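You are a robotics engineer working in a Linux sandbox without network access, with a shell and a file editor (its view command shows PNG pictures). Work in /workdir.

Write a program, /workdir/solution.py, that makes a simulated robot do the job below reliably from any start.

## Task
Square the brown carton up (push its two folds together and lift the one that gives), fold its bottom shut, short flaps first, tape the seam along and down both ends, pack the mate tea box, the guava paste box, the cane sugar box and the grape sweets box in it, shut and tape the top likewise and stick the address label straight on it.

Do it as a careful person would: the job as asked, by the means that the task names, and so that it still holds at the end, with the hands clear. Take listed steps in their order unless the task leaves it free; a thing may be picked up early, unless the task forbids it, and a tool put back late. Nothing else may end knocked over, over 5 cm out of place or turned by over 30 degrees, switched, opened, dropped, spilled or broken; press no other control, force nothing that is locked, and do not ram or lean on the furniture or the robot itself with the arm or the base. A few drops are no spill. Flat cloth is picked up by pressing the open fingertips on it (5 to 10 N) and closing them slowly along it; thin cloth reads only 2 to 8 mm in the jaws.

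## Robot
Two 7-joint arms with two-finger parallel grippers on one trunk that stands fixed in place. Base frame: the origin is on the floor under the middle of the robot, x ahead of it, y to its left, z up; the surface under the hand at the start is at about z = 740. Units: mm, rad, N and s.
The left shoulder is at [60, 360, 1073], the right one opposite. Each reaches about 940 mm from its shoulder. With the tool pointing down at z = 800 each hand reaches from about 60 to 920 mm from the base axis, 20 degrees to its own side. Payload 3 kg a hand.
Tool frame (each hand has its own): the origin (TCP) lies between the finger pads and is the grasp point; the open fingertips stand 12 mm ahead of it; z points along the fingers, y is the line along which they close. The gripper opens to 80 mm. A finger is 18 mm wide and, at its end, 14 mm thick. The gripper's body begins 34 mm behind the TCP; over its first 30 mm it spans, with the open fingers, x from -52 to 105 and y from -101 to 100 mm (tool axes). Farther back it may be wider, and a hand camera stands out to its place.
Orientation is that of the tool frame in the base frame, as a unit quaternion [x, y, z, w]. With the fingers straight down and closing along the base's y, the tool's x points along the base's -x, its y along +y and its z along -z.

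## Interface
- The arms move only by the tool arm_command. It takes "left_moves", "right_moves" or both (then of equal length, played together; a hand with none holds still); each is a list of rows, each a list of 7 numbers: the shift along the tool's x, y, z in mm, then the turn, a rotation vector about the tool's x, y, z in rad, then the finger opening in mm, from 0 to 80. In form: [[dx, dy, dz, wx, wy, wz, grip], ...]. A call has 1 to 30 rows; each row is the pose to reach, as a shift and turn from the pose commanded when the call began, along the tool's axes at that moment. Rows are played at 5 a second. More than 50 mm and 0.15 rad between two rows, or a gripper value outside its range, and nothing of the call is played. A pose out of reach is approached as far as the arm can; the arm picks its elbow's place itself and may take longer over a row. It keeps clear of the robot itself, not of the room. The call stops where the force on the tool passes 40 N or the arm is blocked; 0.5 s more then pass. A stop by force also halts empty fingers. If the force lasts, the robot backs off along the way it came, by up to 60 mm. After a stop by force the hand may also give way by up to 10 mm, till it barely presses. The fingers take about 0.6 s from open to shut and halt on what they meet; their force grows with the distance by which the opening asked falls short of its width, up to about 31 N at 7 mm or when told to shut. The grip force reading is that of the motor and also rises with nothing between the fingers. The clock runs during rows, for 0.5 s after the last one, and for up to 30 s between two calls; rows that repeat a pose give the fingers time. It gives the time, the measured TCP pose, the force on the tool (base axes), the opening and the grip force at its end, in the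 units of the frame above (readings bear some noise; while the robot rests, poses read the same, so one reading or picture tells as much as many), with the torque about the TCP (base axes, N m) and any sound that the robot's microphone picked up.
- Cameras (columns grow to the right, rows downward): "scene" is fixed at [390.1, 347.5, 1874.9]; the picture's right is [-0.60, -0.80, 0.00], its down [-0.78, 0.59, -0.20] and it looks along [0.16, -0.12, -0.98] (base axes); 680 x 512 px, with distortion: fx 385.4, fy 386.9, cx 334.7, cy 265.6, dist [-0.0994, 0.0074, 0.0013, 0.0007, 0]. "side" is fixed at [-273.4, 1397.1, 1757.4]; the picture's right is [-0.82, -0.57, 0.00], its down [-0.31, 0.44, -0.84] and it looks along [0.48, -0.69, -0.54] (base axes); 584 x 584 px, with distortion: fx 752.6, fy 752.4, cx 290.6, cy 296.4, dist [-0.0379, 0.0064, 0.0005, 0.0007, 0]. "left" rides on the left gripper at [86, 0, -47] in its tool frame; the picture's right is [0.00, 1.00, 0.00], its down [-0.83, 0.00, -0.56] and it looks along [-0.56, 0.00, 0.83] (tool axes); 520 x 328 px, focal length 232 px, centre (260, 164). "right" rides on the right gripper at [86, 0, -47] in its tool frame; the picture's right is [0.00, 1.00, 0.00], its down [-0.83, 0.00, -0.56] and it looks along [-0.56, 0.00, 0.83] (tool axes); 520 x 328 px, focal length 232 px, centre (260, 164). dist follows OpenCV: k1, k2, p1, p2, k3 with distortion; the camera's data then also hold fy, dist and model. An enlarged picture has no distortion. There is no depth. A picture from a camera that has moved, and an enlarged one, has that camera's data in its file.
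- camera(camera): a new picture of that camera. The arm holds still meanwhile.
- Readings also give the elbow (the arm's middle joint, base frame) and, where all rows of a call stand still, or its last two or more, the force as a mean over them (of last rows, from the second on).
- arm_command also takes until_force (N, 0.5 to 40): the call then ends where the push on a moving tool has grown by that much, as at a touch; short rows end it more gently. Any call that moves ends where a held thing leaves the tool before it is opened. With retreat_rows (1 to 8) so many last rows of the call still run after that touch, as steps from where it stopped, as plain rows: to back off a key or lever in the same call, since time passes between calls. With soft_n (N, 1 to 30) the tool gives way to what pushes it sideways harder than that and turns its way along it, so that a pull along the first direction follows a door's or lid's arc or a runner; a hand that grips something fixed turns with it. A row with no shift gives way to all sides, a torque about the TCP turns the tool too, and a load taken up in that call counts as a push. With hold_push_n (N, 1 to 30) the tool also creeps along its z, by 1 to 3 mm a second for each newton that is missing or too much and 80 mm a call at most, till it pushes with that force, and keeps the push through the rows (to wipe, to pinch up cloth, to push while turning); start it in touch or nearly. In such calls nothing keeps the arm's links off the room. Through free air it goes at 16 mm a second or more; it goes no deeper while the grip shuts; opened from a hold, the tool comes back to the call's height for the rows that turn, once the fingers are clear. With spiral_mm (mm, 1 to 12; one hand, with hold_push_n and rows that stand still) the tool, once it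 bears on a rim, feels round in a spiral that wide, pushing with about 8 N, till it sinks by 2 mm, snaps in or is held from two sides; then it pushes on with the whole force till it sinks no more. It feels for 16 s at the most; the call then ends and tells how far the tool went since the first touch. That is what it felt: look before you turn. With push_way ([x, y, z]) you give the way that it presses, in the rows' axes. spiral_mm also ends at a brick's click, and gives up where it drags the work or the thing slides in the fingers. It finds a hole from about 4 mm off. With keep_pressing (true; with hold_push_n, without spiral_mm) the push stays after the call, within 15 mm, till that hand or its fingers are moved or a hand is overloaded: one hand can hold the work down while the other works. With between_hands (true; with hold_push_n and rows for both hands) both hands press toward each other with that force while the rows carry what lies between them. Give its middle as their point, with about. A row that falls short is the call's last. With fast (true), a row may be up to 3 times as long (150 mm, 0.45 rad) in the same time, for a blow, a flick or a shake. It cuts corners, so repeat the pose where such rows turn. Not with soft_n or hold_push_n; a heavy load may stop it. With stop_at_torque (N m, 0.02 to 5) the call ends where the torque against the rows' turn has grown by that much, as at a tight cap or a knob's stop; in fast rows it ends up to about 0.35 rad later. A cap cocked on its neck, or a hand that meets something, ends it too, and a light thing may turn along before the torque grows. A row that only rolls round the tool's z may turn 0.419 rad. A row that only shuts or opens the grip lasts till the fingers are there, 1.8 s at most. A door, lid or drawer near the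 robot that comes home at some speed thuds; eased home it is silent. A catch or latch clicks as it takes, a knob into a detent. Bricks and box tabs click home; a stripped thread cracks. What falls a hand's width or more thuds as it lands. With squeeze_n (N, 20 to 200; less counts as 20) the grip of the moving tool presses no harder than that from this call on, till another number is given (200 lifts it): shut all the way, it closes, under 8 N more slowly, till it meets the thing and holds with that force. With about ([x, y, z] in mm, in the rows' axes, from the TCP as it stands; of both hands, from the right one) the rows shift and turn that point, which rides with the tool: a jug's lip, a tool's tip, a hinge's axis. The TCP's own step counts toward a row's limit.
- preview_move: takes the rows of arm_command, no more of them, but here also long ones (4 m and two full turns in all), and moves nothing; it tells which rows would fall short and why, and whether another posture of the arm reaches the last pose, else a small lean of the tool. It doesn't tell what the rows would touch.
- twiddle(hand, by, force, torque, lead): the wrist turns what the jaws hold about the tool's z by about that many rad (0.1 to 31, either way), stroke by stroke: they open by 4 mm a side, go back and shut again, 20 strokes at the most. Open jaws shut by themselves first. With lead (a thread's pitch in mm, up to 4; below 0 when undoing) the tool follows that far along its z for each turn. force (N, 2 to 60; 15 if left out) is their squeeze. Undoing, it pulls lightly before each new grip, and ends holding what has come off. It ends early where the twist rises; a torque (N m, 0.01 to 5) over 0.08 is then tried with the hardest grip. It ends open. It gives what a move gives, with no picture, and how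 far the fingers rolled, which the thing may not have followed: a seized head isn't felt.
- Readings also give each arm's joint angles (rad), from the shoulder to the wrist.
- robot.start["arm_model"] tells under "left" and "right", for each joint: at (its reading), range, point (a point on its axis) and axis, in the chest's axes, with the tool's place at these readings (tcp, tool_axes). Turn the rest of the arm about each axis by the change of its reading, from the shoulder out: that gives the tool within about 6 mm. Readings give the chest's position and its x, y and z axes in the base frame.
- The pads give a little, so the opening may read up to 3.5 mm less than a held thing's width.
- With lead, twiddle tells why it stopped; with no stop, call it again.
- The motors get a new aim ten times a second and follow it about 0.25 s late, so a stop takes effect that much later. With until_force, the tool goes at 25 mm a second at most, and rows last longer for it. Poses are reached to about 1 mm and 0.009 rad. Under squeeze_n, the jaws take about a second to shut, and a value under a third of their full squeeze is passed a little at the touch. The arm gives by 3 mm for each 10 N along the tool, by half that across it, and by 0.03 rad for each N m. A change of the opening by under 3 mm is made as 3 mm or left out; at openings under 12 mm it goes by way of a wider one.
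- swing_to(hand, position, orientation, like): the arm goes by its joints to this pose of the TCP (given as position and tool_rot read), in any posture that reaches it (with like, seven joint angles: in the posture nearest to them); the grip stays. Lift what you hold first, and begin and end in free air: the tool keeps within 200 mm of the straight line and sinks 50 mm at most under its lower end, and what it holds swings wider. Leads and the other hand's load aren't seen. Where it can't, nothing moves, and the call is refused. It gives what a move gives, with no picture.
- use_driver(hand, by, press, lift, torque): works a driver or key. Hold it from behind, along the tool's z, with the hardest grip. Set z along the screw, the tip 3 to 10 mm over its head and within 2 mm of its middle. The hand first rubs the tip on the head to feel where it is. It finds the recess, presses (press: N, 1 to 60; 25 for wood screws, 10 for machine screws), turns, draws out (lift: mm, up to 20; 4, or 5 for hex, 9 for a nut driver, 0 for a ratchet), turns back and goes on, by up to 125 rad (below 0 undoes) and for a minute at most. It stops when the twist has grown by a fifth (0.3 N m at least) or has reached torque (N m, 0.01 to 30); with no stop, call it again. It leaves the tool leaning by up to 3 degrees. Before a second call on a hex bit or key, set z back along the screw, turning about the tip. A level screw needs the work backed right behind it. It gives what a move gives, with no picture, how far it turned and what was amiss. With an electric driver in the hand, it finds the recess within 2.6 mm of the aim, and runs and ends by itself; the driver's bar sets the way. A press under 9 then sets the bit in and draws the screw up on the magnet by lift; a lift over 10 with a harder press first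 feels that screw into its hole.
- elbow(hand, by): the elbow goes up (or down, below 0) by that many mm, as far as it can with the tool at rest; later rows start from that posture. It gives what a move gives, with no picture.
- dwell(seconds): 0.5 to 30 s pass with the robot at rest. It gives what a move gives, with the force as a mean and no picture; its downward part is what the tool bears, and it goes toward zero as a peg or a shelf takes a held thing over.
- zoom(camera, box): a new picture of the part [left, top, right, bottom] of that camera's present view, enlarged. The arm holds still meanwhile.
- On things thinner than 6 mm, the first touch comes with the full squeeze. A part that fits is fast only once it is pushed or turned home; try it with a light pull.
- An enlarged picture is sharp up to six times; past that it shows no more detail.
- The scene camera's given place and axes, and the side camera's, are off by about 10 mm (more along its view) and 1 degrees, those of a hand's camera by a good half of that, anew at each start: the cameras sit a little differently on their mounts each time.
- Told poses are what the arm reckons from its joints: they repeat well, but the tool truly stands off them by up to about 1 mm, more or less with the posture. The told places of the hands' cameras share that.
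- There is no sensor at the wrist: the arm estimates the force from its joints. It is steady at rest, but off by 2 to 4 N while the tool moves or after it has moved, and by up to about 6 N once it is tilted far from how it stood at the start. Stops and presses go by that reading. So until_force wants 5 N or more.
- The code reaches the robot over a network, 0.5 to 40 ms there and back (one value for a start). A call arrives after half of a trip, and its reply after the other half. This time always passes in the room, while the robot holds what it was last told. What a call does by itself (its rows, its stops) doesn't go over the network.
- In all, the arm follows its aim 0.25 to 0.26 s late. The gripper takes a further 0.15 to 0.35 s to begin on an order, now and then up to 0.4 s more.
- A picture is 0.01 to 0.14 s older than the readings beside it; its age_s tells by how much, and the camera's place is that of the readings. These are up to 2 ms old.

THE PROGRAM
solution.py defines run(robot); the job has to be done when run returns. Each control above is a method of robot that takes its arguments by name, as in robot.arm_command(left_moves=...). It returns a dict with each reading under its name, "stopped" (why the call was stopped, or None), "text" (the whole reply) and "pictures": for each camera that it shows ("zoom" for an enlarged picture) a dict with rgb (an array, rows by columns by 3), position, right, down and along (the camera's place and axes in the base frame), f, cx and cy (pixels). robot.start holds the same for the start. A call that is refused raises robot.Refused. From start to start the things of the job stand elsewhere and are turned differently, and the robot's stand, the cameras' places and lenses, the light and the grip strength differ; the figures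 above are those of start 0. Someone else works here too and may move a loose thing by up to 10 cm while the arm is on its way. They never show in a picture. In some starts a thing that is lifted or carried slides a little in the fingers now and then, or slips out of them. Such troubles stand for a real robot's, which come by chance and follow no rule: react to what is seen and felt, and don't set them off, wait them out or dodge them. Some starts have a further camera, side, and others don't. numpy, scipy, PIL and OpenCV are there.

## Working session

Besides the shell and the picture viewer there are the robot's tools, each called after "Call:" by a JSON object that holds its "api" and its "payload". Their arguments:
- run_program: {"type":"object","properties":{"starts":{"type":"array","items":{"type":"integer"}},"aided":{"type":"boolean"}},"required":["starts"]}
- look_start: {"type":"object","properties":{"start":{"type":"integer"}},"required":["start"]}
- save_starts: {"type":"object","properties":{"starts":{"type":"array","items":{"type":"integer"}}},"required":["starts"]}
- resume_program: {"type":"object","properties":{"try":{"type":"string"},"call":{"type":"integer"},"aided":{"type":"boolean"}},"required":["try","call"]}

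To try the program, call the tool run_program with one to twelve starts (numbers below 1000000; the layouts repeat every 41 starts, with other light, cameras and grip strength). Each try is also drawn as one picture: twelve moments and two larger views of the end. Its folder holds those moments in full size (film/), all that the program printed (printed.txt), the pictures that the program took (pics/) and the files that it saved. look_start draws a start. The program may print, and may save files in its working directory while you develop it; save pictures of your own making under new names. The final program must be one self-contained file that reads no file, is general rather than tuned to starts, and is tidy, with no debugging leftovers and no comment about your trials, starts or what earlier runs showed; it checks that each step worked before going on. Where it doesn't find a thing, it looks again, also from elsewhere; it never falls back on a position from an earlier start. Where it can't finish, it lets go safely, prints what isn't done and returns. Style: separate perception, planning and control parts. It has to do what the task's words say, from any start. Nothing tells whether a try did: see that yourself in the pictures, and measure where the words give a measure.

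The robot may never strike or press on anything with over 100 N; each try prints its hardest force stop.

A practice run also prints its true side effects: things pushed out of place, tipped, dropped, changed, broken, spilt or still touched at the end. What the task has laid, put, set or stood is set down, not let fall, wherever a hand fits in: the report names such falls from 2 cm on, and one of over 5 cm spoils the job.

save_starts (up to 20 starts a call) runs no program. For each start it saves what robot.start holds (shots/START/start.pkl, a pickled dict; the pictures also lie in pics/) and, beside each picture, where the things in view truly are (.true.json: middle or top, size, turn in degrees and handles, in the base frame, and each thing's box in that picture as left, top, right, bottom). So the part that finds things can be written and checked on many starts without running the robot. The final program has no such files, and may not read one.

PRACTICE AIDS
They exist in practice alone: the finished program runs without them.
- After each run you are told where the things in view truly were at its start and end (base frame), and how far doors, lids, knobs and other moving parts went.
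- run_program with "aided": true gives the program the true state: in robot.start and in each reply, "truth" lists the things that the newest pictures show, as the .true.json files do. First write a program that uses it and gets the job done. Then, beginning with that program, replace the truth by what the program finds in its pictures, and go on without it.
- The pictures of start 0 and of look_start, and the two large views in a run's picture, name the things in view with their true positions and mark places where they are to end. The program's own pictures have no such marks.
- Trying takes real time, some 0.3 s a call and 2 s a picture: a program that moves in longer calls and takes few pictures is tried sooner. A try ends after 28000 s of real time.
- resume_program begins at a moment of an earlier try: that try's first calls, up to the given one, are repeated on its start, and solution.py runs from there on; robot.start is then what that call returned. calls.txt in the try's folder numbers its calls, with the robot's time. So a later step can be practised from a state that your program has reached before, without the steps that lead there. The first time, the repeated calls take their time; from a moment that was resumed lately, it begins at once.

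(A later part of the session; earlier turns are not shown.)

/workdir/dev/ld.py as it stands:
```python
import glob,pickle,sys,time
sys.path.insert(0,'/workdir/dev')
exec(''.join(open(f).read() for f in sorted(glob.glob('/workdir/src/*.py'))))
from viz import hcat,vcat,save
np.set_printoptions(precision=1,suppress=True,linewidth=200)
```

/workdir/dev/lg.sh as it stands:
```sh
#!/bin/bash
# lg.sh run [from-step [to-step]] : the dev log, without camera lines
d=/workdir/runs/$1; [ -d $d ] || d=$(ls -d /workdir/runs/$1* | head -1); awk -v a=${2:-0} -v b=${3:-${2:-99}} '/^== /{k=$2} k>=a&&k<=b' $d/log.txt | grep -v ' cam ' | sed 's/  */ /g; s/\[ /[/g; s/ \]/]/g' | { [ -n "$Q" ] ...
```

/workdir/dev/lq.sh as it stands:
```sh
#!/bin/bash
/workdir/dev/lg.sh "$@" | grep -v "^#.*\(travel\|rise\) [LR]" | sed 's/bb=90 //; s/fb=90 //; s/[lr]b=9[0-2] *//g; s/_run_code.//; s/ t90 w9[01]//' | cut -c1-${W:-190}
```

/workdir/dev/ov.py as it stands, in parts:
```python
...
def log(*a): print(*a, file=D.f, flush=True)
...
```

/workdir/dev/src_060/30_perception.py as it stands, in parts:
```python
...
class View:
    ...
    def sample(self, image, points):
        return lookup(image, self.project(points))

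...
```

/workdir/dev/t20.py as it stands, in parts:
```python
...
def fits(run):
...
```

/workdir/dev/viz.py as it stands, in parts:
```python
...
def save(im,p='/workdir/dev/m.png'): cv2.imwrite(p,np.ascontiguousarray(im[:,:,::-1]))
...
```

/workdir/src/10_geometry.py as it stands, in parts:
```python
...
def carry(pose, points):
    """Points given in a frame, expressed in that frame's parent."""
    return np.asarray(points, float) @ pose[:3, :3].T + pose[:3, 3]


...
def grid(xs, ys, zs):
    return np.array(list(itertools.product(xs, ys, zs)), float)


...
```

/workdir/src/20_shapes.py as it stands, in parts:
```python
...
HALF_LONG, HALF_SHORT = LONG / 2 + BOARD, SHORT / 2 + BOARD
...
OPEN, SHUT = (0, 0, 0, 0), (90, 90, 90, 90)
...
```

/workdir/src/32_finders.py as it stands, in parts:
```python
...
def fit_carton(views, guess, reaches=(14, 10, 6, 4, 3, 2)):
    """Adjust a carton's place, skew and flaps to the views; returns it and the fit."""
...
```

```bash
cd /workdir; W=220 dev/lq.sh 062_start2/ 2 2; W=220 dev/lq.sh 062_start2/ 7 7; W=200 dev/lq.sh 062_start2/ 4 4 | head -48; ls runs/062_start2/ runs/062_start2/pics | head -120 | tr '\n' ' '
```

```text
== 2 standing the carton on its top (after call 56)
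 carton [552.3 6.7 23.] skew -12.1 [6.4 6. 1.4 24.6] sup 0.67/502 moved [-3.3 -16.3 2.1] err[-7.8 -4.9 -0.2] 2.0 | C[554 26 742] y-69 t0 w87 
 SETBACK the carton seems to have been moved
#63 77s _run_module_as_main/stand_back L[399 -40 935] F[0.4 -2.2 4.2] w50 | C[554 26 742] y-69 t0 w87 
#65 80s _run_module_as_main/stand_back R[441 -570 1170] F[-2.2 -0.3 -1.3] w80 | C[554 26 742] y-69 t0 w87 
 carton [556. 22.6 21.2] skew -2.7 [-0.6 9.4 0. 2.5] sup 0.91/1293 moved [0.4 -0.4 0.4] err[0.7 -0.1 -0.2] 0.2 | C[554 26 742] y-69 t0 w87 
== 2 standing the carton on its top (after call 70)
 carton [551.6 7.2 23.] skew -12.0 [-0.7 6.3 0. 18.4] sup 0.66/577 moved [-4.4 -15.3 1.8] err[-8.5 -4.4 -0.2] 2.0 | C[554 26 742] y-69 t0 w87 
#77 95s _run_module_as_main/stand_up L[450 -22 896] F[-0.3 -2.7 3.3] w50 | C[554 26 742] y-69 t0 w87 
#78 98s stand_up/grip L[450 -22 896] F[-0.4 -2.6 3.3] w3 | C[553 26 742] y-69 t0 w87 
#79 103s _run_module_as_main/stand_up L[651 11 1022] F[-1.3 -1.4 0.8] w3 | C[502 19 900] y-90 t87 w87 
#80 105s _run_module_as_main/stand_up L[651 11 992] F[1.4 -0.6 -0.3] w3 | C[498 20 877] y-90 t89 w87 
#81 107s let_go/grip L[651 11 992] F[1.2 -0.6 0.1] w30 | C[500 20 876] y-90 t90 w87 
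#82 108s stand_up/let_go L[652 11 1042] F[-1.7 -1.5 -0.9] w30 | C[500 20 876] y-90 t90 w87 
 carton [578.6 17.1 0.5] skew -2.9 [2.4 -0.6 2.5 0.6] sup 0.73/1080 moved [3.6 2.1 0.5] err[1.9 0.3 0.5] 0.5 | C[500 20 876] y-90 t90 w87 
== 7 standing the carton on its bottom (after call 299)
#302 490s swing/swing swing_to L[423 18 1190] F[1.2 -3.9 2.7] w80 | C[593 13 895] y-91 t180 w87 
 carton [592.9 5.7 -0.8] skew 0.1 [2.6 -2.6 4.1 -0.2] sup 0.37/246 moved [-0.6 -7.3 0.5] err[-0.1 -7.1 0.4] 0.2 | C[593 13 895] y-91 t180 w87 
 SETBACK the carton seems to have been moved
END 305 C[593 13 895] y-91 t180 w87 
== 4 taping the bottom (after call 119)
 is_taped -> False
#123 175s tape/hold_carton L[583 82 957] F[-0.1 -1. 13.6] w71 | C[503 19 876] y-92 bb=85 fb=86 rb=94 
#124 176s tape/hold_carton L[583 82 954] F[0.9 -1.1 17.8] w70 | C[503 19 876] y-92 rb=94 
 carton [581.9 19.6 -1.8] skew 0.4 [90.5 90.8 89.7 90.] sup 0.85/425 moved [1.4 1.4 -0.5] err[1.2 2.4 0.5] 0.2 | C[504 19 876] y-92 rb=94
 locate red [589.1 -402.1 14.7] score 0.83 sup 0.95/145 red tape gun err[4.1 0.9] 0.7
 locate red [585.4 -402.2 14.3] score 0.00 sup 0.52/197 red tape gun err[0.4 0.8] 0.3
#135 188s tape/take_gun R[646 -386 771] F[-1.4 0.6 -1.] w50 | C[504 19 876] y-92 rb=94 
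#136 190s take_gun/grip R[646 -386 773] F[-1.4 1.4 2.1] w24 | C[504 19 876] y-92 rb=94 GUN droop -2 dx -4 dz -2 f20
#137 193s tape/take_gun R[574 -406 867] F[-2.7 -0.7 -5.7] w22 | C[504 19 876] y-92 rb=94 GUN droop 5 dx -2 dz 0 f20
#138 preview right hand would fall short: row 13, 14, 15, 16, 17 (row 13: the arm would meet the other arm; short by 193.0 mm and 0.471 rad; no clear posture reaches the last pose from here)
#139 197s lay_tape/bring R[608 -395 990] F[-2.1 0.7 -2.9] w22 | C[504 19 876] y-92 rb=94 GUN droop 5 dx -3 dz 1 f20
#140 201s lay_tape/bring R[572 -234 1063] F[0.5 4. -5.] w22 | C[504 19 876] y-92 rb=94 GUN droop 5 dx -3 dz 0 f20
#141 203s lay_tape/roll R[572 -235 1026] F[0.3 3.5 -4.] w22 | C[504 19 876] y-92 rb=94 GUN droop 5 dx -3 dz 0 f20
 gun_sag -> 2.5552214158043705
#143 205s lay_tape/roll R[572 -218 1026] F[-1. 0.4 -4.4] w23 | C[504 19 876] y-92 rb=94 GUN droop 5 dx -2 dz 1 f20
#144 207s lay_tape/roll R[573 -215 1061] F[-2.7 0.9 -5.8] w23 | C[504 19 876] y-92 rb=94 GUN droop 5 dx -2 dz 1 f20
#145 213s lay_tape/roll R[575 -134 1128] F[0.7 4.3 -6.4] w22 | C[504 19 876] y-92 rb=94 GUN droop 5 dx -1 dz 1 f20
#146 215s lay_tape/roll R[576 -118 1125] F[-0.5 3.2 2.8] w22 | C[504 19 876] y-92 lb=93 rb=94 GUN droop 4 dx -1 dz 0 f20
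#147 217s lay_tape/roll R[577 -72 1121] F[-0.3 3.9 5.] w22 | C[504 19 876] y-92 bb=91 lb=95 rb=94 GUN droop 5 dx -1 dz 0 f20
#148 219s lay_tape/release_carton L[582 82 1016] F[0.8 -1.1 -0.8] w72 | C[502 19 876] y-92 bb=91 lb=95 rb=94 GUN droop 5 dx -2 dz -0 f20
#152 228s lay_tape/roll R[581 47 1128] F[0.6 3. 6.2] w22 | C[502 19 876] y-92 bb=91 fb=88 lb=95 rb=94 GUN droop 5 dx -1 dz 1 f20
#153 232s lay_tape/roll R[584 154 1126] F[-1.1 3.3 5.6] w22 | C[502 24 880] y-92 bb=91 fb=53 lb=95 rb=94 GUN droop 6 dx -0 dz 1 f20
#154 236s lay_tape/roll R[587 256 1075] F[-0.7 4.8 -2.1] w22 | C[503 19 876] y-92 fb=53 rb=94 GUN droop 6 dx -1 dz 1 f20
#155 241s lay_tape/roll R[589 312 1000] F[-1.9 5.3 -5.2] w22 | C[503 18 876] y-92 t90 w87 bb=54 fb=53 rb=94 GUN droop 6 dx 0 dz 0 f20
#159 248s lay_tape/hold_carton L[583 19 957] F[0.5 -2. 9.9] w71 | C[503 18 876] y-92 t90 w87 bb=82 fb=83 rb=94 GUN droop 6 dx -0 dz 1 f20
#160 249s lay_tape/hold_carton L[583 19 952] F[-0.5 -0.2 12.5] w71 | C[504 18 876] y-92 t90 w87 bb=89 rb=94 GUN droop 5 dx -0 dz 0 f20
#161 251s lay_tape/roll R[588 298 1003] F[0.1 9.2 -4.5] w22 | C[503 18 876] y-92 t90 w87 rb=94 GUN droop 6 dx -1 dz 0 f20
#162 253s lay_tape/roll R[588 298 970] F[-0.9 9.9 -4.2] w22 | C[503 18 876] y-92 t90 w87 rb=94 GUN droop 6 dx -1 dz -0 f20
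#163 255s lay_tape/roll R[589 310 977] F[-1.1 3.9 -4.6] w22 | C[503 18 876] y-92 t90 w87 rb=94 GUN droop 6 dx -0 dz -0 f20
#164 256s lay_tape/release_carton L[581 19 1016] F[-0.9 -1.3 0.4] w72 | C[503 18 876] y-92 t90 w87 bb=53 fb=53 rb=94 GUN droop 6 dx 0 dz 1 f20
#168 265s lay_tape/roll R[588 278 1138] F[0.7 5.2 -6.] w22 | C[503 18 876] y-92 t90 w87 bb=53 fb=53 rb=94 GUN droop 6 dx -0 dz 0 f20
#169 268s tape/lay_tape R[581 49 1185] F[-0.2 4.3 -5.3] w22 | C[503 18 876] y-92 t90 w87 bb=53 fb=53 rb=94 GUN droop 6 dx -1 dz 1 f20
#171 273s put_gun_back/bring R[649 -277 1094] F[-2.7 2.2 -4.] w22 | C[503 18 876] y-92 t90 w87 bb=53 fb=53 rb=94 GUN droop 6 dx -1 dz 0 f20
#172 278s put_gun_back/bring R[573 -406 936] F[-2.6 -1. -4.] w22 | C[503 18 876] y-92 t90 w87 bb=53 fb=53 rb=94 GUN droop 6 dx -1 dz -0 f20
#173 282s tape/put_gun_back R[646 -386 791] F[-1.7 -0.4 0.3] w22 | C[503 18 876] y-92 t90 w87 bb=53 fb=53 rb=94 GUN droop 5 dx -0 dz 4 f20
#174 284s tape/put_gun_back R[647 -386 782] F[-1.4 0. -0.2] w22 | C[503 18 876] y-92 t90 w87 bb=53 fb=53 rb=94 stopped in row 7 (right hand): the force on the tool changed by as much as was aske
#175 286s put_gun_back/grip R[647 -386 781] F[-2.4 -0.5 -0.6] w50 | C[503 18 876] y-92 t90 w87 bb=53 fb=53 rb=94 
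#176 288s tape/put_gun_back R[644 -376 830] F[-2.4 0.7 -1.2] w50 | C[503 18 876] y-92 t90 w87 bb=53 fb=53 rb=94 
 sync right [-1.1 5.7 -0.9] 0.8
 carton [580.8 14. -1.9] skew -2.3 [53.3 88.5 89.8 90.] sup 0.70/839 moved [-1.1 -5.6 -0.1] err[1.2 1.6 0.5] 0.1 | C[503 18 876] y-92 t90 w87 bb=53 fb=53 rb=94
 carton [593.7 353.9 -103.7] skew 2.9 [90.5 90.8 89.7 90.] sup 0.10/46 moved [5.7 -62.1 -14.] err[76.1 260.5 0.5] 78.3 | C[503 18 876] y-92 t90 w87 bb=53 fb=53 rb=94
 is_taped -> False
 SETBACK the tape does not run along the seam and down both ends
#183 295s _run_module_as_main/stand_back L[561 209 1171] F[0. -1. -1.5] w80 | C[503 18 876] y-92 t90 w87 bb=53 fb=53 rb=94 
#184 296s _run_module_as_main/stand_back R[561 -170 1168] F[-2.1 0.3 -1.6] w80 | C[503 18 876] y-92 t90 w87 bb=53 fb=53 rb=94 
 carton [580.4 14.2 -1.8] skew -3.0 [53.3 87.3 89.8 89.9] sup 0.77/883 moved [-0.4 0.3 0.1] err[0.9 2.5 0.5] 0.2 | C[503 18 876] y-92 t90 w87 bb=53 fb=53 rb=94
== 4 taping the bottom (after call 189)
runs/062_start2/: calls.txt film film.png fits.pkl log.txt pics printed.txt solution.py states.pkl v016_carton.jpg v021_other.jpg v026_carton.jpg v032_carton.jpg v056_carton.jpg v062_carton.jpg v070_carton.jpg v076_carton.jpg v088_carton.jpg v094_carton.jpg v104_carton.jpg v110_carton.jpg v119_carton.jpg v127_carton.jpg v130_red.jpg v134_red.jpg v182_carton.jpg v189_carton.jpg v197_carton.jpg v200_red.jpg v204_red.jpg v219_carton.jpg v227_carton.jpg v230_red.jpg v234_red.jpg v282_carton.jpg v288_carton.jpg v299_carton.jpg v305_carton.jpg  runs/062_start2/pics: 000_left.json 000_left.png 000_right.json 000_right.png 000_scene.json 000_scene.png 000_side.json 000_side.png 003_left.json 003_left.png 004_right.json 004_right.png 007_left.json 007_left.png 008_right.json 008_right.png 010_left.json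 010_left.png 011_right.json 011_right.png 014_left.json 014_left.png 015_right.json 015_right.png 017_left.json 017_left.png 018_right.json 018_right.png 023_left.json 023_left.png 024_right.json 024_right.png 029_left.json 029_left.png 030_right.json 030_right.png 035_left.json 035_left.png 036_right.json 036_right.png 065_left.json 065_left.png 066_right.json 066_right.png 074_left.json 074_left.png 082_left.json 082_left.png 083_right.json 083_right.png 091_left.json 091_left.png 105_left.json 105_left.png 106_right.json 106_right.png 112_left.json 112_left.png 113_right.json 113_right.png 124_left.json 124_left.png 125_right.json 125_right.png 131_left.json 131_left.png 132_right.json 132_right.png 142_left.json 142_left.png 143_right.json 143_right.png 151_right.json 151_right.png 155_right.json 155_right.png 159_right.json 159_right.png 169_right.json 
```

```bash
cd /workdir; cat dev/t20.py dev/mont.py; W=200 dev/lq.sh 062_start7/ 4 4 | grep -v "GUN.*travel" | sed -n '8,75p' | cut -c1-175; W=250 Q=1 dev/lg.sh 062_start7/ 8 8 | head -8;  W=200 dev/lq.sh 062_start2/ 4 4 | sed -n '50,100p' | grep -E "GUN|SETBACK|sag" | cut -c1-175 | head -16
```

```text
exec(open('/workdir/dev/ld.py').read())
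import zlib,json
def fits(run):
    out=[]
    for n,g,vs,t in pickle.loads(zlib.decompress(open(f'/workdir/runs/{run}/fits.pkl','rb').read())):
        if not vs: continue
        views=[]
        for png,told,f,c,clear,lens in vs:
            v=View(dict(right=told[:3,0],down=told[:3,1],along=told[:3,2],position=told[:3,3],f=f,cx=c[0]+.5,cy=c[1]+.5,rgb=cv2.imdecode(png,1)),frame(origin=(0,0,5000)),80,Lens(**lens)); v.clear=clear.astype(np.float32); views.append(v)
        out.append((n,Carton(**g),views,t))
    return out
if __name__=='__main__':
  for run in sys.argv[1:]:
    for n,g,views,t in fits(run):
        if g.flaps!=SHUT and min(g.flaps[:2])<75 or len(views)!=2 or views[0].told[2,3]<1100: continue
        c,f=fit_carton(views,g); hue=unit(COLOURS['brown']); row=[]
        for nm,pts,vs in (('top',lambda x:grid([x],range(-100,101,10),[c.crease+2]),views),('L',lambda x:grid([x],[HALF_LONG],c.crease-np.arange(12,36,4)),views[:1]),('R',lambda x:grid([x],[-HALF_LONG],c.crease-np.arange(12,36,4)),views[1:])):
            row.append(nm+' '+' '.join('%2d'%(100*np.median([v.sample((v.chroma-v.lens.cast)@hue,carry(c.ground,pts(x))) for v in vs])) for x in (-50,-30,-20,-10,10,20,30,50)))
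        print(run,n,' | '.join(row))
import sys
from PIL import Image, ImageDraw
def mont(files,out,cols=2,rot=0,scale=1.0):
    ims=[Image.open(f).convert('RGB') for f in files]
    if rot: ims=[i.rotate(rot,expand=True) for i in ims]
    if scale!=1: ims=[i.resize((int(i.width*scale),int(i.height*scale)),Image.LANCZOS) for i in ims]
    w=max(i.width for i in ims);h=max(i.height for i in ims)
    rows=(len(ims)+cols-1)//cols
    M=Image.new('RGB',(w*cols,h*rows))
    for k,i in enumerate(ims):
        ImageDraw.Draw(i).text((3,3),files[k].split('/')[-1],fill=(255,255,0))
        M.paste(i,((k%cols)*w,(k//cols)*h))
    M.save(out)
if __name__=='__main__':
    mont(sys.argv[4:],'/workdir/dev/m.png',int(sys.argv[1]),int(sys.argv[2]),float(sys.argv[3]))
#130 177s tape/take_gun R[568 -373 771] F[0.1 0.1 0.2] w50 | C[503 -60 876] y-103 
#131 179s take_gun/grip R[568 -372 772] F[2.4 0.5 1.5] w22 | C[503 -60 876] y-103 GUN droop 0 dx 1 dz 0 f29
#132 182s tape/take_gun R[494 -379 867] F[1.3 2.3 -4.] w22 | C[503 -60 876] y-103 GUN droop 0 dx 0 dz 1 f29
#133 preview right hand would fall short: row 14, 15, 16, 17, 18 (row 14: the arm would meet the other arm; short by 165.0 mm and 0.401 rad; no clear posture reaches the last 
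#134 186s lay_tape/bring R[521 -434 984] F[-1.4 2.7 -5.4] w22 | C[503 -60 876] y-103 GUN droop 0 dx 0 dz 0 f29
#135 191s lay_tape/bring R[518 -322 1063] F[-1.2 1. -9.2] w22 | C[503 -60 876] y-103 GUN droop -0 dx -0 dz 1 f29
#136 192s lay_tape/roll R[518 -322 1026] F[2.5 1.1 -7.9] w22 | C[503 -60 876] y-103 GUN droop -0 dx 0 dz 1 f29
 gun_sag -> -0.22780231934929646
#138 194s lay_tape/roll R[523 -307 1025] F[0.2 -6.1 -7.] w22 | C[503 -59 876] y-103 GUN droop -0 dx 0 dz 1 f29 heard: rip
#139 196s lay_tape/roll R[524 -303 1061] F[-2.6 -5.9 -9.] w23 | C[503 -59 877] y-103 GUN droop -0 dx 1 dz 1 f28 heard: rip
#140 202s lay_tape/roll R[541 -223 1128] F[-1.2 -0.4 -8.] w22 | C[503 -59 876] y-103 GUN droop 0 dx 1 dz 1 f29
#141 204s lay_tape/roll R[545 -208 1127] F[-1.9 -0.4 4.3] w22 | C[503 -59 876] y-103 GUN droop -0 dx 1 dz 1 f29 heard: rip
#142 206s lay_tape/roll R[555 -162 1123] F[0.4 -1.7 6.2] w22 | C[503 -59 876] y-103 GUN droop 0 dx 1 dz 1 f29 heard: rip
#143 208s lay_tape/release_carton L[591 -12 1015] F[0.1 0.3 -1.] w72 | C[502 -59 876] y-103 GUN droop 0 dx 1 dz 0 f29 heard: rip
#147 218s lay_tape/roll R[582 -48 1130] F[-1.8 -2.9 6.6] w22 | C[502 -59 876] y-103 GUN droop 0 dx 1 dz 1 f29 heard: rip, rip
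#148 222s lay_tape/roll R[605 57 1128] F[-1.6 -0.7 4.8] w22 | C[503 -56 879] y-103 GUN droop -0 dx 1 dz 0 f29 heard: rip, rip
#149 226s lay_tape/roll R[627 157 1076] F[-2.1 -0.5 -4.4] w22 | C[503 -59 876] y-103 GUN droop 0 dx 1 dz 1 f28
#150 231s lay_tape/roll R[639 211 1002] F[0.4 0.4 -7.2] w22 | C[503 -59 876] y-103 GUN droop 0 dx 1 dz 0 f29
#151 237s swing/swing swing_to L[577 -75 1212] F[0. -0.1 0.2] w72 | C[503 -59 876] y-103 GUN droop 0 dx 1 dz 0 f29
#154 243s lay_tape/hold_carton L[577 -74 953] F[0.2 -1.2 -0.8] w72 | C[503 -59 876] y-103 GUN droop -0 dx 1 dz 0 f29
#155 244s lay_tape/hold_carton L[578 -74 951] F[0.9 1.6 9.6] w72 | C[503 -60 876] y-103 GUN droop 0 dx 1 dz 0 f29
#156 246s lay_tape/roll R[635 199 1004] F[1.4 9.7 -8.] w22 | C[502 -62 876] y-103 GUN droop -0 dx 1 dz 0 f29 heard: rip
#157 248s lay_tape/roll R[635 199 971] F[2.2 7.8 -4.5] w22 | C[502 -62 876] y-103 GUN droop 0 dx 1 dz 1 f29 heard: rip
#158 250s lay_tape/roll R[639 207 977] F[1.1 -0.4 -9.1] w22 | C[502 -62 876] y-103 GUN droop 1 dx 1 dz 1 f29
#159 251s lay_tape/release_carton L[577 -74 1016] F[0. 0.6 0.] w72 | C[502 -61 876] y-103 GUN droop -0 dx 1 dz 1 f29
#163 261s lay_tape/roll R[632 176 1138] F[-0.3 -0.2 -7.2] w22 | C[502 -61 876] y-103 GUN droop -0 dx 1 dz 1 f28 heard: snap
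#164 264s tape/lay_tape R[581 -46 1185] F[-1.7 1.2 -7.6] w22 | C[502 -61 876] y-103 GUN droop 0 dx 1 dz 1 f29
#165 preview right hand would fall short: row 13 (row 13: joint 2, 5 at its end (1 is at the shoulder); short by 13.0 mm and 1.937 rad; another posture of the arm reaches the 
#166 preview right hand would fall short: row 13 (row 13: joint 2, 5 at its end (1 is at the shoulder); short by 13.0 mm and 1.937 rad; another posture of the arm reaches the 
#167 preview right hand would fall short: row 13 (row 13: joint 2, 5 at its end (1 is at the shoulder); short by 13.0 mm and 1.937 rad; another posture of the arm reaches the 
#168 preview right hand would fall short: row 13 (row 13: joint 2, 5 at its end (1 is at the shoulder); short by 13.0 mm and 1.937 rad; another posture of the arm reaches the 
#169 preview right hand would fall short: row 13 (row 13: joint 2, 5 at its end (1 is at the shoulder); short by 13.0 mm and 1.937 rad; another posture of the arm reaches the 
#170 preview right hand would fall short: row 13 (row 13: joint 2, 5 at its end (1 is at the shoulder); short by 13.0 mm and 1.937 rad; another posture of the arm reaches the 
#172 preview right hand would fall short: row 7 (row 7: joint 2, 5 at its end (1 is at the shoulder); short by 13.0 mm and 1.937 rad; another posture of the arm reaches the la
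#173 270s swing/swing swing_to R[494 -380 1212] F[2.3 1.5 -3.6] w22 | C[502 -61 876] y-103 GUN droop 0 dx 1 dz 0 f30
#176 279s tape/put_gun_back R[568 -373 777] F[0.8 0. -3.8] w22 | C[502 -61 876] y-103 GUN droop 0 dx 2 dz 1 f29
#177 280s tape/put_gun_back R[568 -373 772] F[0.6 0.4 -1.9] w22 | C[502 -61 876] y-103 GUN droop 0 dx 2 dz 1 f29
#178 282s put_gun_back/grip R[568 -373 771] F[1.7 1.3 -0.1] w50 | C[502 -61 876] y-103 
#179 283s tape/put_gun_back R[568 -373 820] F[-0.1 1.2 -0.8] w50 | C[502 -61 876] y-103 
 carton [576.6 -77.5 -13.3] skew 1.3 [86.6 87.9 89.7 90.] sup 0.92/1241 moved [-0.4 -3.1 -0.5] err[-0.5 -0.4 0.5] -0.3 | C[502 -61 876] y-103 
 is_taped -> False
 SETBACK the tape does not run along the seam and down both ends
#186 291s _run_module_as_main/stand_back L[557 116 1170] F[-0.3 0.1 -0.7] w80 | C[502 -61 876] y-103 
#187 292s _run_module_as_main/stand_back R[557 -264 1170] F[0.8 -0.2 -0.6] w80 | C[502 -61 876] y-103 
 carton [576.6 -77.4 -13.3] skew 1.5 [87.1 87.8 89.7 90.] sup 0.90/1341 moved [-0. 0.1 0.] err[-0.6 -0.6 0.5] -0.3 | C[502 -61 876] y-103 
== 4 taping the bottom (after call 192)
 is_taped -> False
#196 299s tape/hold_carton L[591 -15 954] F[0.1 0.4 3.8] w72 | C[502 -61 876] y-103 
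#197 300s tape/hold_carton L[592 -15 953] F[-0.9 1. 17.6] w72 | C[503 -62 876] y-103 
 carton [576.3 -77.2 -13.1] skew 0.9 [87. 86.1 90. 90.] sup 0.91/457 moved [-0.3 0.2 0.2] err[-1.8 1. 0.5] -0.1 | C[503 -62 876] y-103 
 locate red [511.2 -377.8 5.7] score 0.83 sup 0.94/144 red tape gun err[-0.8 1.2] -0.3
 locate red [509.4 -379.1 5.5] score 0.00 sup 0.92/314 red tape gun err[-2.6 -0.1] -0.5
#208 312s tape/take_gun R[570 -372 772] F[0.8 -0.1 0.1] w50 | C[503 -62 876] y-103 
#209 314s take_gun/grip R[570 -371 770] F[0. 1.3 -0.8] w22 | C[503 -62 876] y-103 GUN droop 0 dx 1 dz -1 f29
#210 317s tape/take_gun R[496 -379 867] F[1.4 0.8 -4.2] w22 | C[503 -62 876] y-103 GUN droop 0 dx 1 dz -1 f29
#211 preview right hand would fall short: row 14, 15, 16, 17, 18 (row 14: the arm would meet the other arm; short by 175.0 mm and 0.419 rad; no clear posture reaches the last 
#212 322s lay_tape/bring R[521 -436 986] F[-0.3 2.9 -6.3] w22 | C[503 -62 876] y-103 GUN droop -0 dx 0 dz -0 f30
#213 326s lay_tape/bring R[517 -324 1063] F[1.1 -0.2 -9.] w22 | C[503 -62 876] y-103 GUN droop 0 dx -0 dz -0 f29
#214 327s lay_tape/roll R[517 -324 1026] F[0.2 -0.2 -7.5] w22 | C[503 -62 876] y-103 GUN droop 0 dx 0 dz 0 f29
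 gun_sag -> 0.1540138197451043
#216 330s lay_tape/roll R[521 -310 1025] F[-3.3 -7.6 -7.9] w22 | C[503 -62 876] y-103 GUN droop 0 dx 1 dz 0 f29 heard: rip
#217 332s lay_tape/roll R[521 -305 1061] F[-1.4 -5. -8.] w23 | C[503 -61 877] y-103 GUN droop 1 dx 0 dz 0 f30 heard: rip
#218 337s lay_tape/roll R[540 -226 1128] F[-0.8 -1.6 -7.8] w22 | C[503 -62 876] y-103 GUN droop -0 dx 1 dz -0 f30
#219 339s lay_tape/roll R[544 -210 1127] F[-0.7 -2.1 4.6] w22 | C[503 -62 876] y-103 GUN droop 0 dx 1 dz -0 f29 heard: rip
#220 342s lay_tape/roll R[555 -166 1123] F[0.2 -0.6 4.6] w22 | C[503 -62 876] y-103 GUN droop 0 dx 1 dz -0 f29 heard: rip
#221 343s lay_tape/release_carton L[591 -15 1015] F[-1. -0.3 -0.6] w72 | C[502 -62 876] y-103 GUN droop 0 dx 1 dz -0 f29
#225 353s lay_tape/roll R[581 -50 1130] F[-0.6 -1.1 6.4] w22 | C[502 -61 876] y-103 GUN droop -0 dx 0 dz -0 f29 heard: rip, rip, rip
#226 357s lay_tape/roll R[606 54 1128] F[-1.4 -2.6 4.8] w22 | C[503 -58 879] y-103 GUN droop -0 dx 1 dz -0 f29 heard: rip, rip
== 8 opening the top (after call 376)
#379 608s spread/travel L[634 -46 1129] F[-0.2 0.4 0.1] w80 q[-0.1 0.8 1.2 1.2 -0.7 1.6 -2.4] R[513 -112 1130] F[0.6 -0.9 -1.1] w80 q[-0.5 -0.4 1. 2.2 0.3 1. 0.4] | C[651 -91 802] y-100 t90 w91 bb=90 fb=90 lb=90 rb=90 right hand out of reach, approac
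 SETBACK the right hand fell short of its aim
#380 610s _run_module_as_main/stand_back L[634 -47 1170] F[0.7 -0.3 -0.4] w80 | C[651 -91 802] y-100 t90 w91 bb=90 fb=90 lb=90 rb=90 
#381 613s _run_module_as_main/stand_back R[512 -112 1170] F[0.2 0.6 -2.4] w80 | C[651 -91 802] y-100 t90 w91 bb=90 fb=90 lb=90 rb=90 
#384 616s look_from/travel L[554 113 1130] F[0. -0.7 -0.1] w80 q[-0.8 -0. 1.3 1.9 -0.1 1.3 -1.1] R[554 -267 1131] F[1.1 1.2 -0.9] w80 q[0.3 -0.2 -0.1 2.1 -0.1 1.2 -1.3] | C[651 -91 802] y-100 t90 w91 bb=90 fb=90 lb=90 rb=90 
 carton [573.7 -76.8 -9.9] skew -0.2 [-0.4 2.5 -1.2 3.9] sup 0.79/1038 moved [-0.3 -0.2 0.] err[-1.7 0.7 0.3] 0.1 | C[651 -91 802] y-100 t90 w91 bb=90 fb=90 lb=90 rb=90
== 8 opening the top (after call 386)
#206 318s take_gun/grip R[652 -391 773] F[-2.6 1.2 2.5] w24 | C[504 18 876] y-92 t90 w87 rb=94 GUN droop -1 dx -4 dz -3 f20
 SETBACK stopped in row 6 (right hand): the held thing left the tool; the commanded pose is now the measured one
#236 354s take_gun/grip R[648 -401 773] F[-3.5 -0.7 2.5] w25 | C[504 19 876] y-92 t90 w87 rb=94 GUN droop -1 dx -4 dz -2 f20
#237 358s tape/take_gun R[574 -419 866] F[-2.2 -1.2 -5.2] w22 | C[505 18 876] y-92 t90 w87 rb=94 GUN droop 4 dx -4 dz -1 f20
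#239 362s lay_tape/bring R[606 -395 994] F[-2.8 2.1 -3.4] w22 | C[504 18 876] y-92 t90 w87 rb=94 GUN droop 4 dx -3 dz -0 f20
#240 366s lay_tape/bring R[570 -240 1062] F[-0.8 4.8 -5.7] w22 | C[504 18 876] y-92 t90 w87 rb=94 GUN droop 4 dx -4 dz -0 f20
#241 367s lay_tape/roll R[571 -241 1025] F[-0.8 3.7 -4.4] w22 | C[504 18 876] y-92 t90 w87 rb=94 GUN droop 3 dx -4 dz -0 f20
 gun_sag -> 1.7064845472484396
#243 369s lay_tape/roll R[572 -224 1025] F[-0.9 -1. -4.3] w23 | C[505 18 876] y-92 t90 w87 rb=94 GUN droop 4 dx -2 dz -0 f20 heard: rip
#244 372s lay_tape/roll R[571 -221 1061] F[-0.6 -0.2 -4.2] w23 | C[505 19 876] y-92 t90 w87 rb=94 GUN droop 4 dx -2 dz 0 f20 heard: rip
#245 377s lay_tape/roll R[574 -139 1128] F[0.6 3.9 -4.9] w22 | C[504 18 876] y-92 t90 w87 rb=94 GUN droop 4 dx -2 dz 0 f20
#246 379s lay_tape/roll R[575 -124 1125] F[-0.2 3.9 1.2] w22 | C[504 18 876] y-92 t90 w87 rb=94 GUN droop 4 dx -2 dz -1 f19 heard: rip
#247 382s lay_tape/roll R[576 -78 1120] F[-0.2 2.9 5.6] w22 | C[504 18 876] y-92 t90 w87 rb=94 GUN droop 4 dx -2 dz -1 f20 heard: rip
#248 383s lay_tape/release_carton L[583 77 1015] F[0.2 -2. 0.5] w72 | C[503 19 876] y-92 t90 w87 rb=94 GUN droop 4 dx -1 dz -1 f19
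#252 392s lay_tape/roll R[581 41 1128] F[-1.3 3.1 8.8] w22 | C[503 19 876] y-92 t90 w87 rb=94 GUN droop 3 dx -2 dz -1 f20 heard: rip, rip
#253 396s lay_tape/roll R[585 148 1126] F[-1.6 2.9 8.4] w22 | C[504 23 880] y-92 t90 w87 rb=94 GUN droop 3 dx -2 dz -1 f20 heard: rip, rip, rip
```

```bash
cd /workdir; grep -o "right hand out of reach.*" runs/062_start7/log.txt | head -2; python3 dev/t20.py 062_start7 062_start2 062_start13 062_start1; python3 - <<'E'
from PIL import Image
a=[Image.open(f'/workdir/runs/062_start7/{n}') for n in ['v185_carton.jpg']]+[Image.open('/workdir/runs/062_start2/v182_carton.jpg')]
M=Image.new('RGB',(1040,656))
for i,im in enumerate(a): M.paste(im,(0,328*i))
M.resize((1560,984),Image.LANCZOS).save('/workdir/dev/m.png')
E
```

```text
right hand out of reach, approached as far as the arm can: row 13 (row 13: the arm would meet the other arm; short by 6.0 mm and 0.07 rad)
062_start7 185 top 34 34 68 67 67 65 34 34 | L 42 43 49 48 47 49 44 43 | R 34 34 79 81 83 82 33 33
062_start7 192 top 33 34 68 68 68 67 34 34 | L 42 42 47 47 45 47 43 44 | R 34 34 80 81 84 83 33 33
062_start7 263 top 34 34 67 67 67 67 34 34 | L 42 43 48 47 45 47 44 42 | R 34 35 79 81 82 81 33 33
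062_start7 270 top 33 34 68 67 67 66 34 34 | L 43 43 47 46 44 47 43 42 | R 34 34 79 80 83 82 33 33
062_start7 341 top 33 33 67 67 67 68 34 34 | L 42 42 55 54 51 52 40 39 | R 34 35 77 79 82 82 34 34
062_start2 182 top 34 34 32 37 36 33 36 37 | L 40 41 40 38 40 41 42 41 | R 34 34 34 34 34 34 33 33
062_start2 182 top  0  0  0  0  0  0  0  0 | L  0  0  0  0 -28 -28 -1 -18 | R  0  0  0  0  0  0  1 11
062_start2 219 top 34 34 32 39 35 36 36 36 | L 39 42 41 43 40 40 40 40 | R 34 34 34 34 34 34 34 33
062_start2 282 top 34 35 66 69 69 68 35 34 | L 40 43 59 61 65 66 42 44 | R 34 34 81 81 82 81 33 33
062_start13 165 top 34 34 66 67 68 68 34 34 | L 42 43 56 57 55 56 43 43 | R 34 34 81 82 83 83 33 34
062_start1 173 top 38 44 55 54 53 52 43 43 | L 39 38 59 59 56 55 39 40 | R 62 59 57 57 57 56 56 55
062_start1 173 top  2  0  0  0  0  0  0  0 | L  7  7  6  5  2  0  0  0 | R  0  0  0  0  0  0  0  0
062_start1 188 top 44 48 49 50 53 54 54 52 | L 51 53 53 53 53 52 52 51 | R 35 35 81 62 62 61 59 55
062_start1 188 top  8  8 11 46  9  9 14  2 | L 81 79 78 70 -2 -3  1  1 | R  8  8  8  8  8  8 19 35
062_start1 204 top 44 51 64 64 61 61 49 41 | L 41 41 61 59 55 55 41 40 | R 60 66 76 75 75 75 76 74
062_start1 204 top  0  0  0  0  0  0  0  5 | L  0  0  0  2  5  5  5  5 | R  0  0  0  0  0  0 -1 -27
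062_start1 233 top 35 35 69 70 66 64 35 35 | L 40 40 61 59 57 56 41 42 | R 35 35 82 84 84 84 35 35
```

View /workdir/dev/m.png

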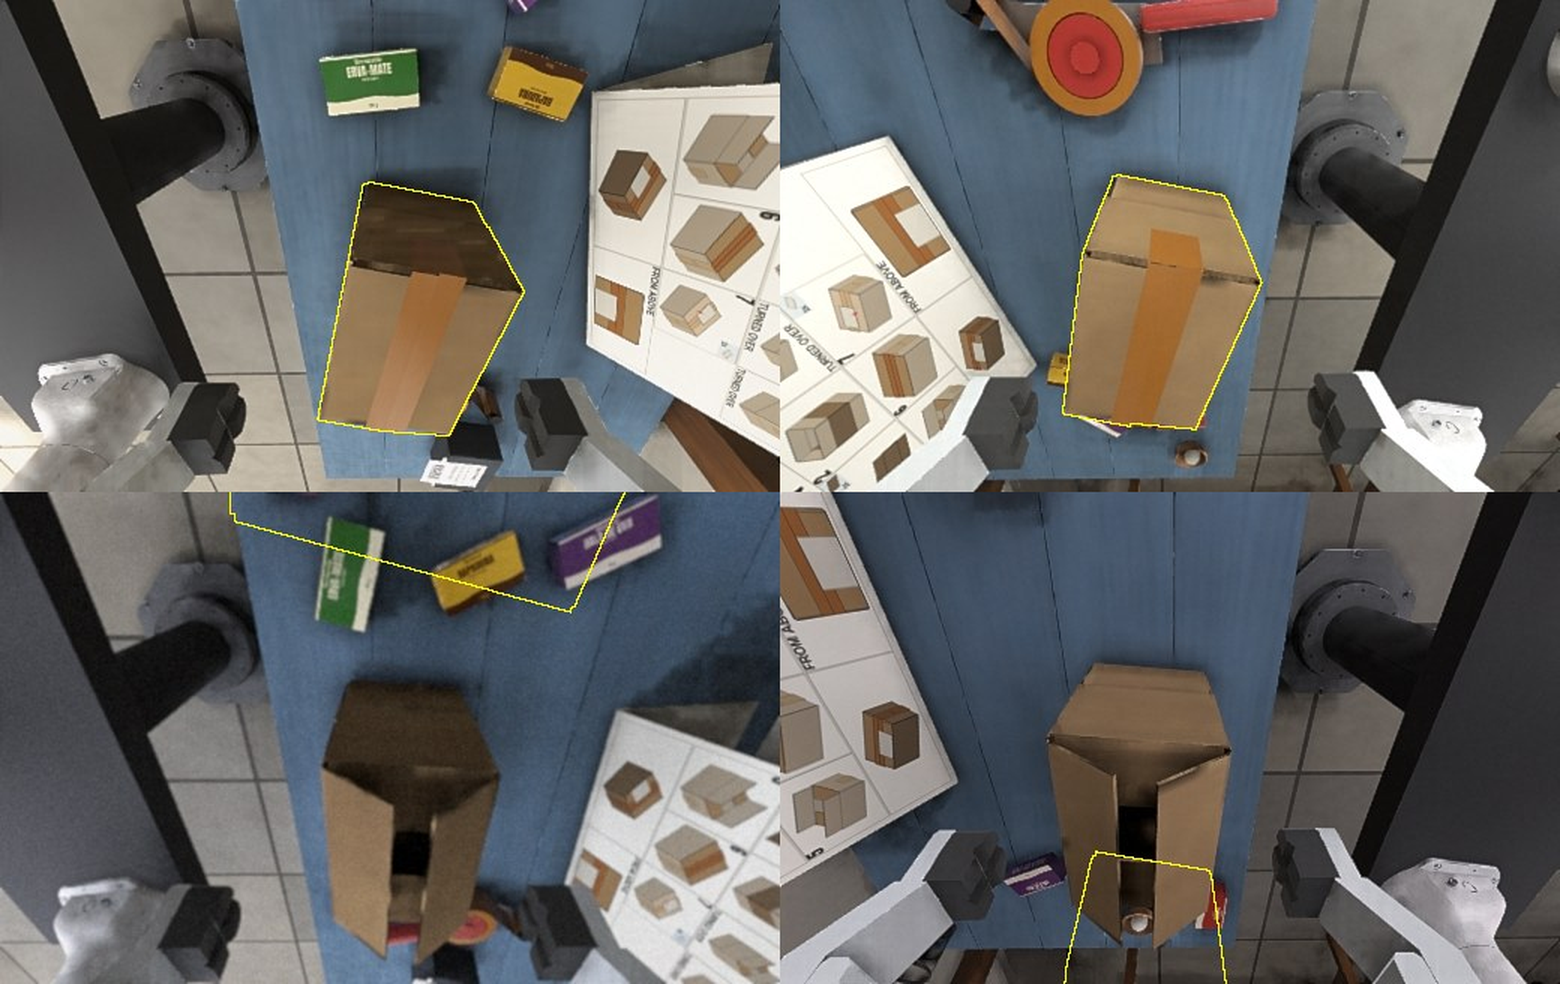

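```bash
cd /workdir; cat > dev/t22.py <<'E'
exec(open('/workdir/dev/t20.py').read().split("if __name__")[0])
for run in sys.argv[1:]:
    for n,g,views,t in fits(run):
        if n<0 or g.flaps!=SHUT and min(g.flaps[:2])<75 or len(views)!=2 or views[0].told[2,3]<1100: continue
        c,f=fit_carton(views,g)
        if f.support<.6: continue
        v=views[0]
        def col(xs): return np.median(v.sample(cv2.GaussianBlur(v.rgb,(0,0),1),carry(c.ground,grid(xs,[HALF_LONG],c.crease-np.arange(12,36,3)))),axis=0)
        a,b=col([-14,-10,-6,6,10,14]),col([-52,-46,46,52])
        r=lambda p:np.log(p[[0,2]]/p[1])
        print(run,n,'tape',a.round(),'board',b.round(),'d(R/G,B/G)',(r(a)-r(b)).round(2),'dG %.2f'%np.log(a[1]/b[1]))
E
python3 dev/t22.py 062_start7 062_start2 062_start13 062_start1 $(ls runs | grep 060_start)
python3 - <<'E'
exec(open('/workdir/dev/t20.py').read().split("if __name__")[0])
from PIL import Image
ims=[]
for run in ('062_start1','062_start13'):
    for n,g,views,t in fits(run):
        if n<0: ims.append(views[0].rgb.astype(np.uint8))
Image.fromarray(np.hstack(ims[:2])).resize((1560,492),Image.LANCZOS).save('/workdir/dev/m.png')
E
```

```text
062_start7 185 tape [71. 47. 30.] board [62. 47. 29.] d(R/G,B/G) [0.1 0.1] dG 0.01
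062_start7 192 tape [70. 47. 30.] board [63. 48. 29.] d(R/G,B/G) [0.1 0.1] dG -0.02
062_start7 263 tape [72. 49. 32.] board [64. 49. 30.] d(R/G,B/G) [0.1 0.1] dG -0.00
062_start7 270 tape [70. 47. 31.] board [63. 47. 29.] d(R/G,B/G) [0.1 0.1] dG 0.00
062_start7 341 tape [88. 60. 36.] board [72. 55. 35.] d(R/G,B/G) [ 0.1 -0.1] dG 0.08
062_start2 182 tape [57. 45. 32.] board [56. 45. 31.] d(R/G,B/G) [0. 0.] dG 0.02
062_start2 219 tape [55. 44. 29.] board [55. 43. 29.] d(R/G,B/G) [-0. -0.] dG 0.03
062_start2 282 tape [56. 37. 20.] board [50. 40. 26.] d(R/G,B/G) [ 0.2 -0.2] dG -0.07
062_start13 165 tape [62. 39. 24.] board [52. 40. 26.] d(R/G,B/G) [ 0.2 -0.1] dG -0.02
062_start1 173 tape [67. 44. 25.] board [62. 48. 31.] d(R/G,B/G) [ 0.2 -0.1] dG -0.09
062_start1 204 tape [60. 39. 22.] board [53. 40. 26.] d(R/G,B/G) [ 0.2 -0.1] dG -0.05
062_start1 233 tape [62. 40. 23.] board [57. 44. 28.] d(R/G,B/G) [ 0.2 -0.1] dG -0.09
060_start1 163 tape [64. 41. 23.] board [60. 46. 29.] d(R/G,B/G) [ 0.2 -0.1] dG -0.11
060_start1 428 tape [71. 48. 30.] board [65. 51. 35.] d(R/G,B/G) [ 0.2 -0.1] dG -0.07
060_start1 465 tape [71. 48. 31.] board [65. 51. 34.] d(R/G,B/G) [ 0.2 -0. ] dG -0.05
060_start1 479 tape [62. 41. 26.] board [57. 44. 29.] d(R/G,B/G) [ 0.2 -0.1] dG -0.05
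060_start2 176 tape [50. 39. 26.] board [51. 40. 27.] d(R/G,B/G) [ 0. -0.] dG -0.01
060_start2 239 tape [51. 40. 27.] board [52. 41. 27.] d(R/G,B/G) [0. 0.] dG -0.02
060_start2 302 tape [52. 41. 26.] board [56. 45. 31.] d(R/G,B/G) [ 0.  -0.1] dG -0.10
060_start27 177 tape [67. 51. 33.] board [67. 51. 32.] d(R/G,B/G) [0. 0.] dG 0.00
060_start36 176 tape [50. 32. 19.] board [44. 35. 23.] d(R/G,B/G) [ 0.2 -0.1] dG -0.07
060_start36 452 tape [51. 34. 23.] board [48. 38. 27.] d(R/G,B/G) [ 0.2 -0.1] dG -0.10
060_start6 162 tape [51. 43. 28.] board [54. 45. 31.] d(R/G,B/G) [ 0. -0.] dG -0.06
060_start6 162 tape [52. 43. 28.] board [54. 45. 31.] d(R/G,B/G) [ 0. -0.] dG -0.07
060_start6 225 tape [66. 56. 39.] board [66. 56. 39.] d(R/G,B/G) [ 0. -0.] dG 0.00
060_start6 225 tape [66. 56. 39.] board [66. 56. 39.] d(R/G,B/G) [ 0. -0.] dG 0.00
060_start6 288 tape [62. 52. 36.] board [60. 51. 35.] d(R/G,B/G) [-0. -0.] dG 0.03
```

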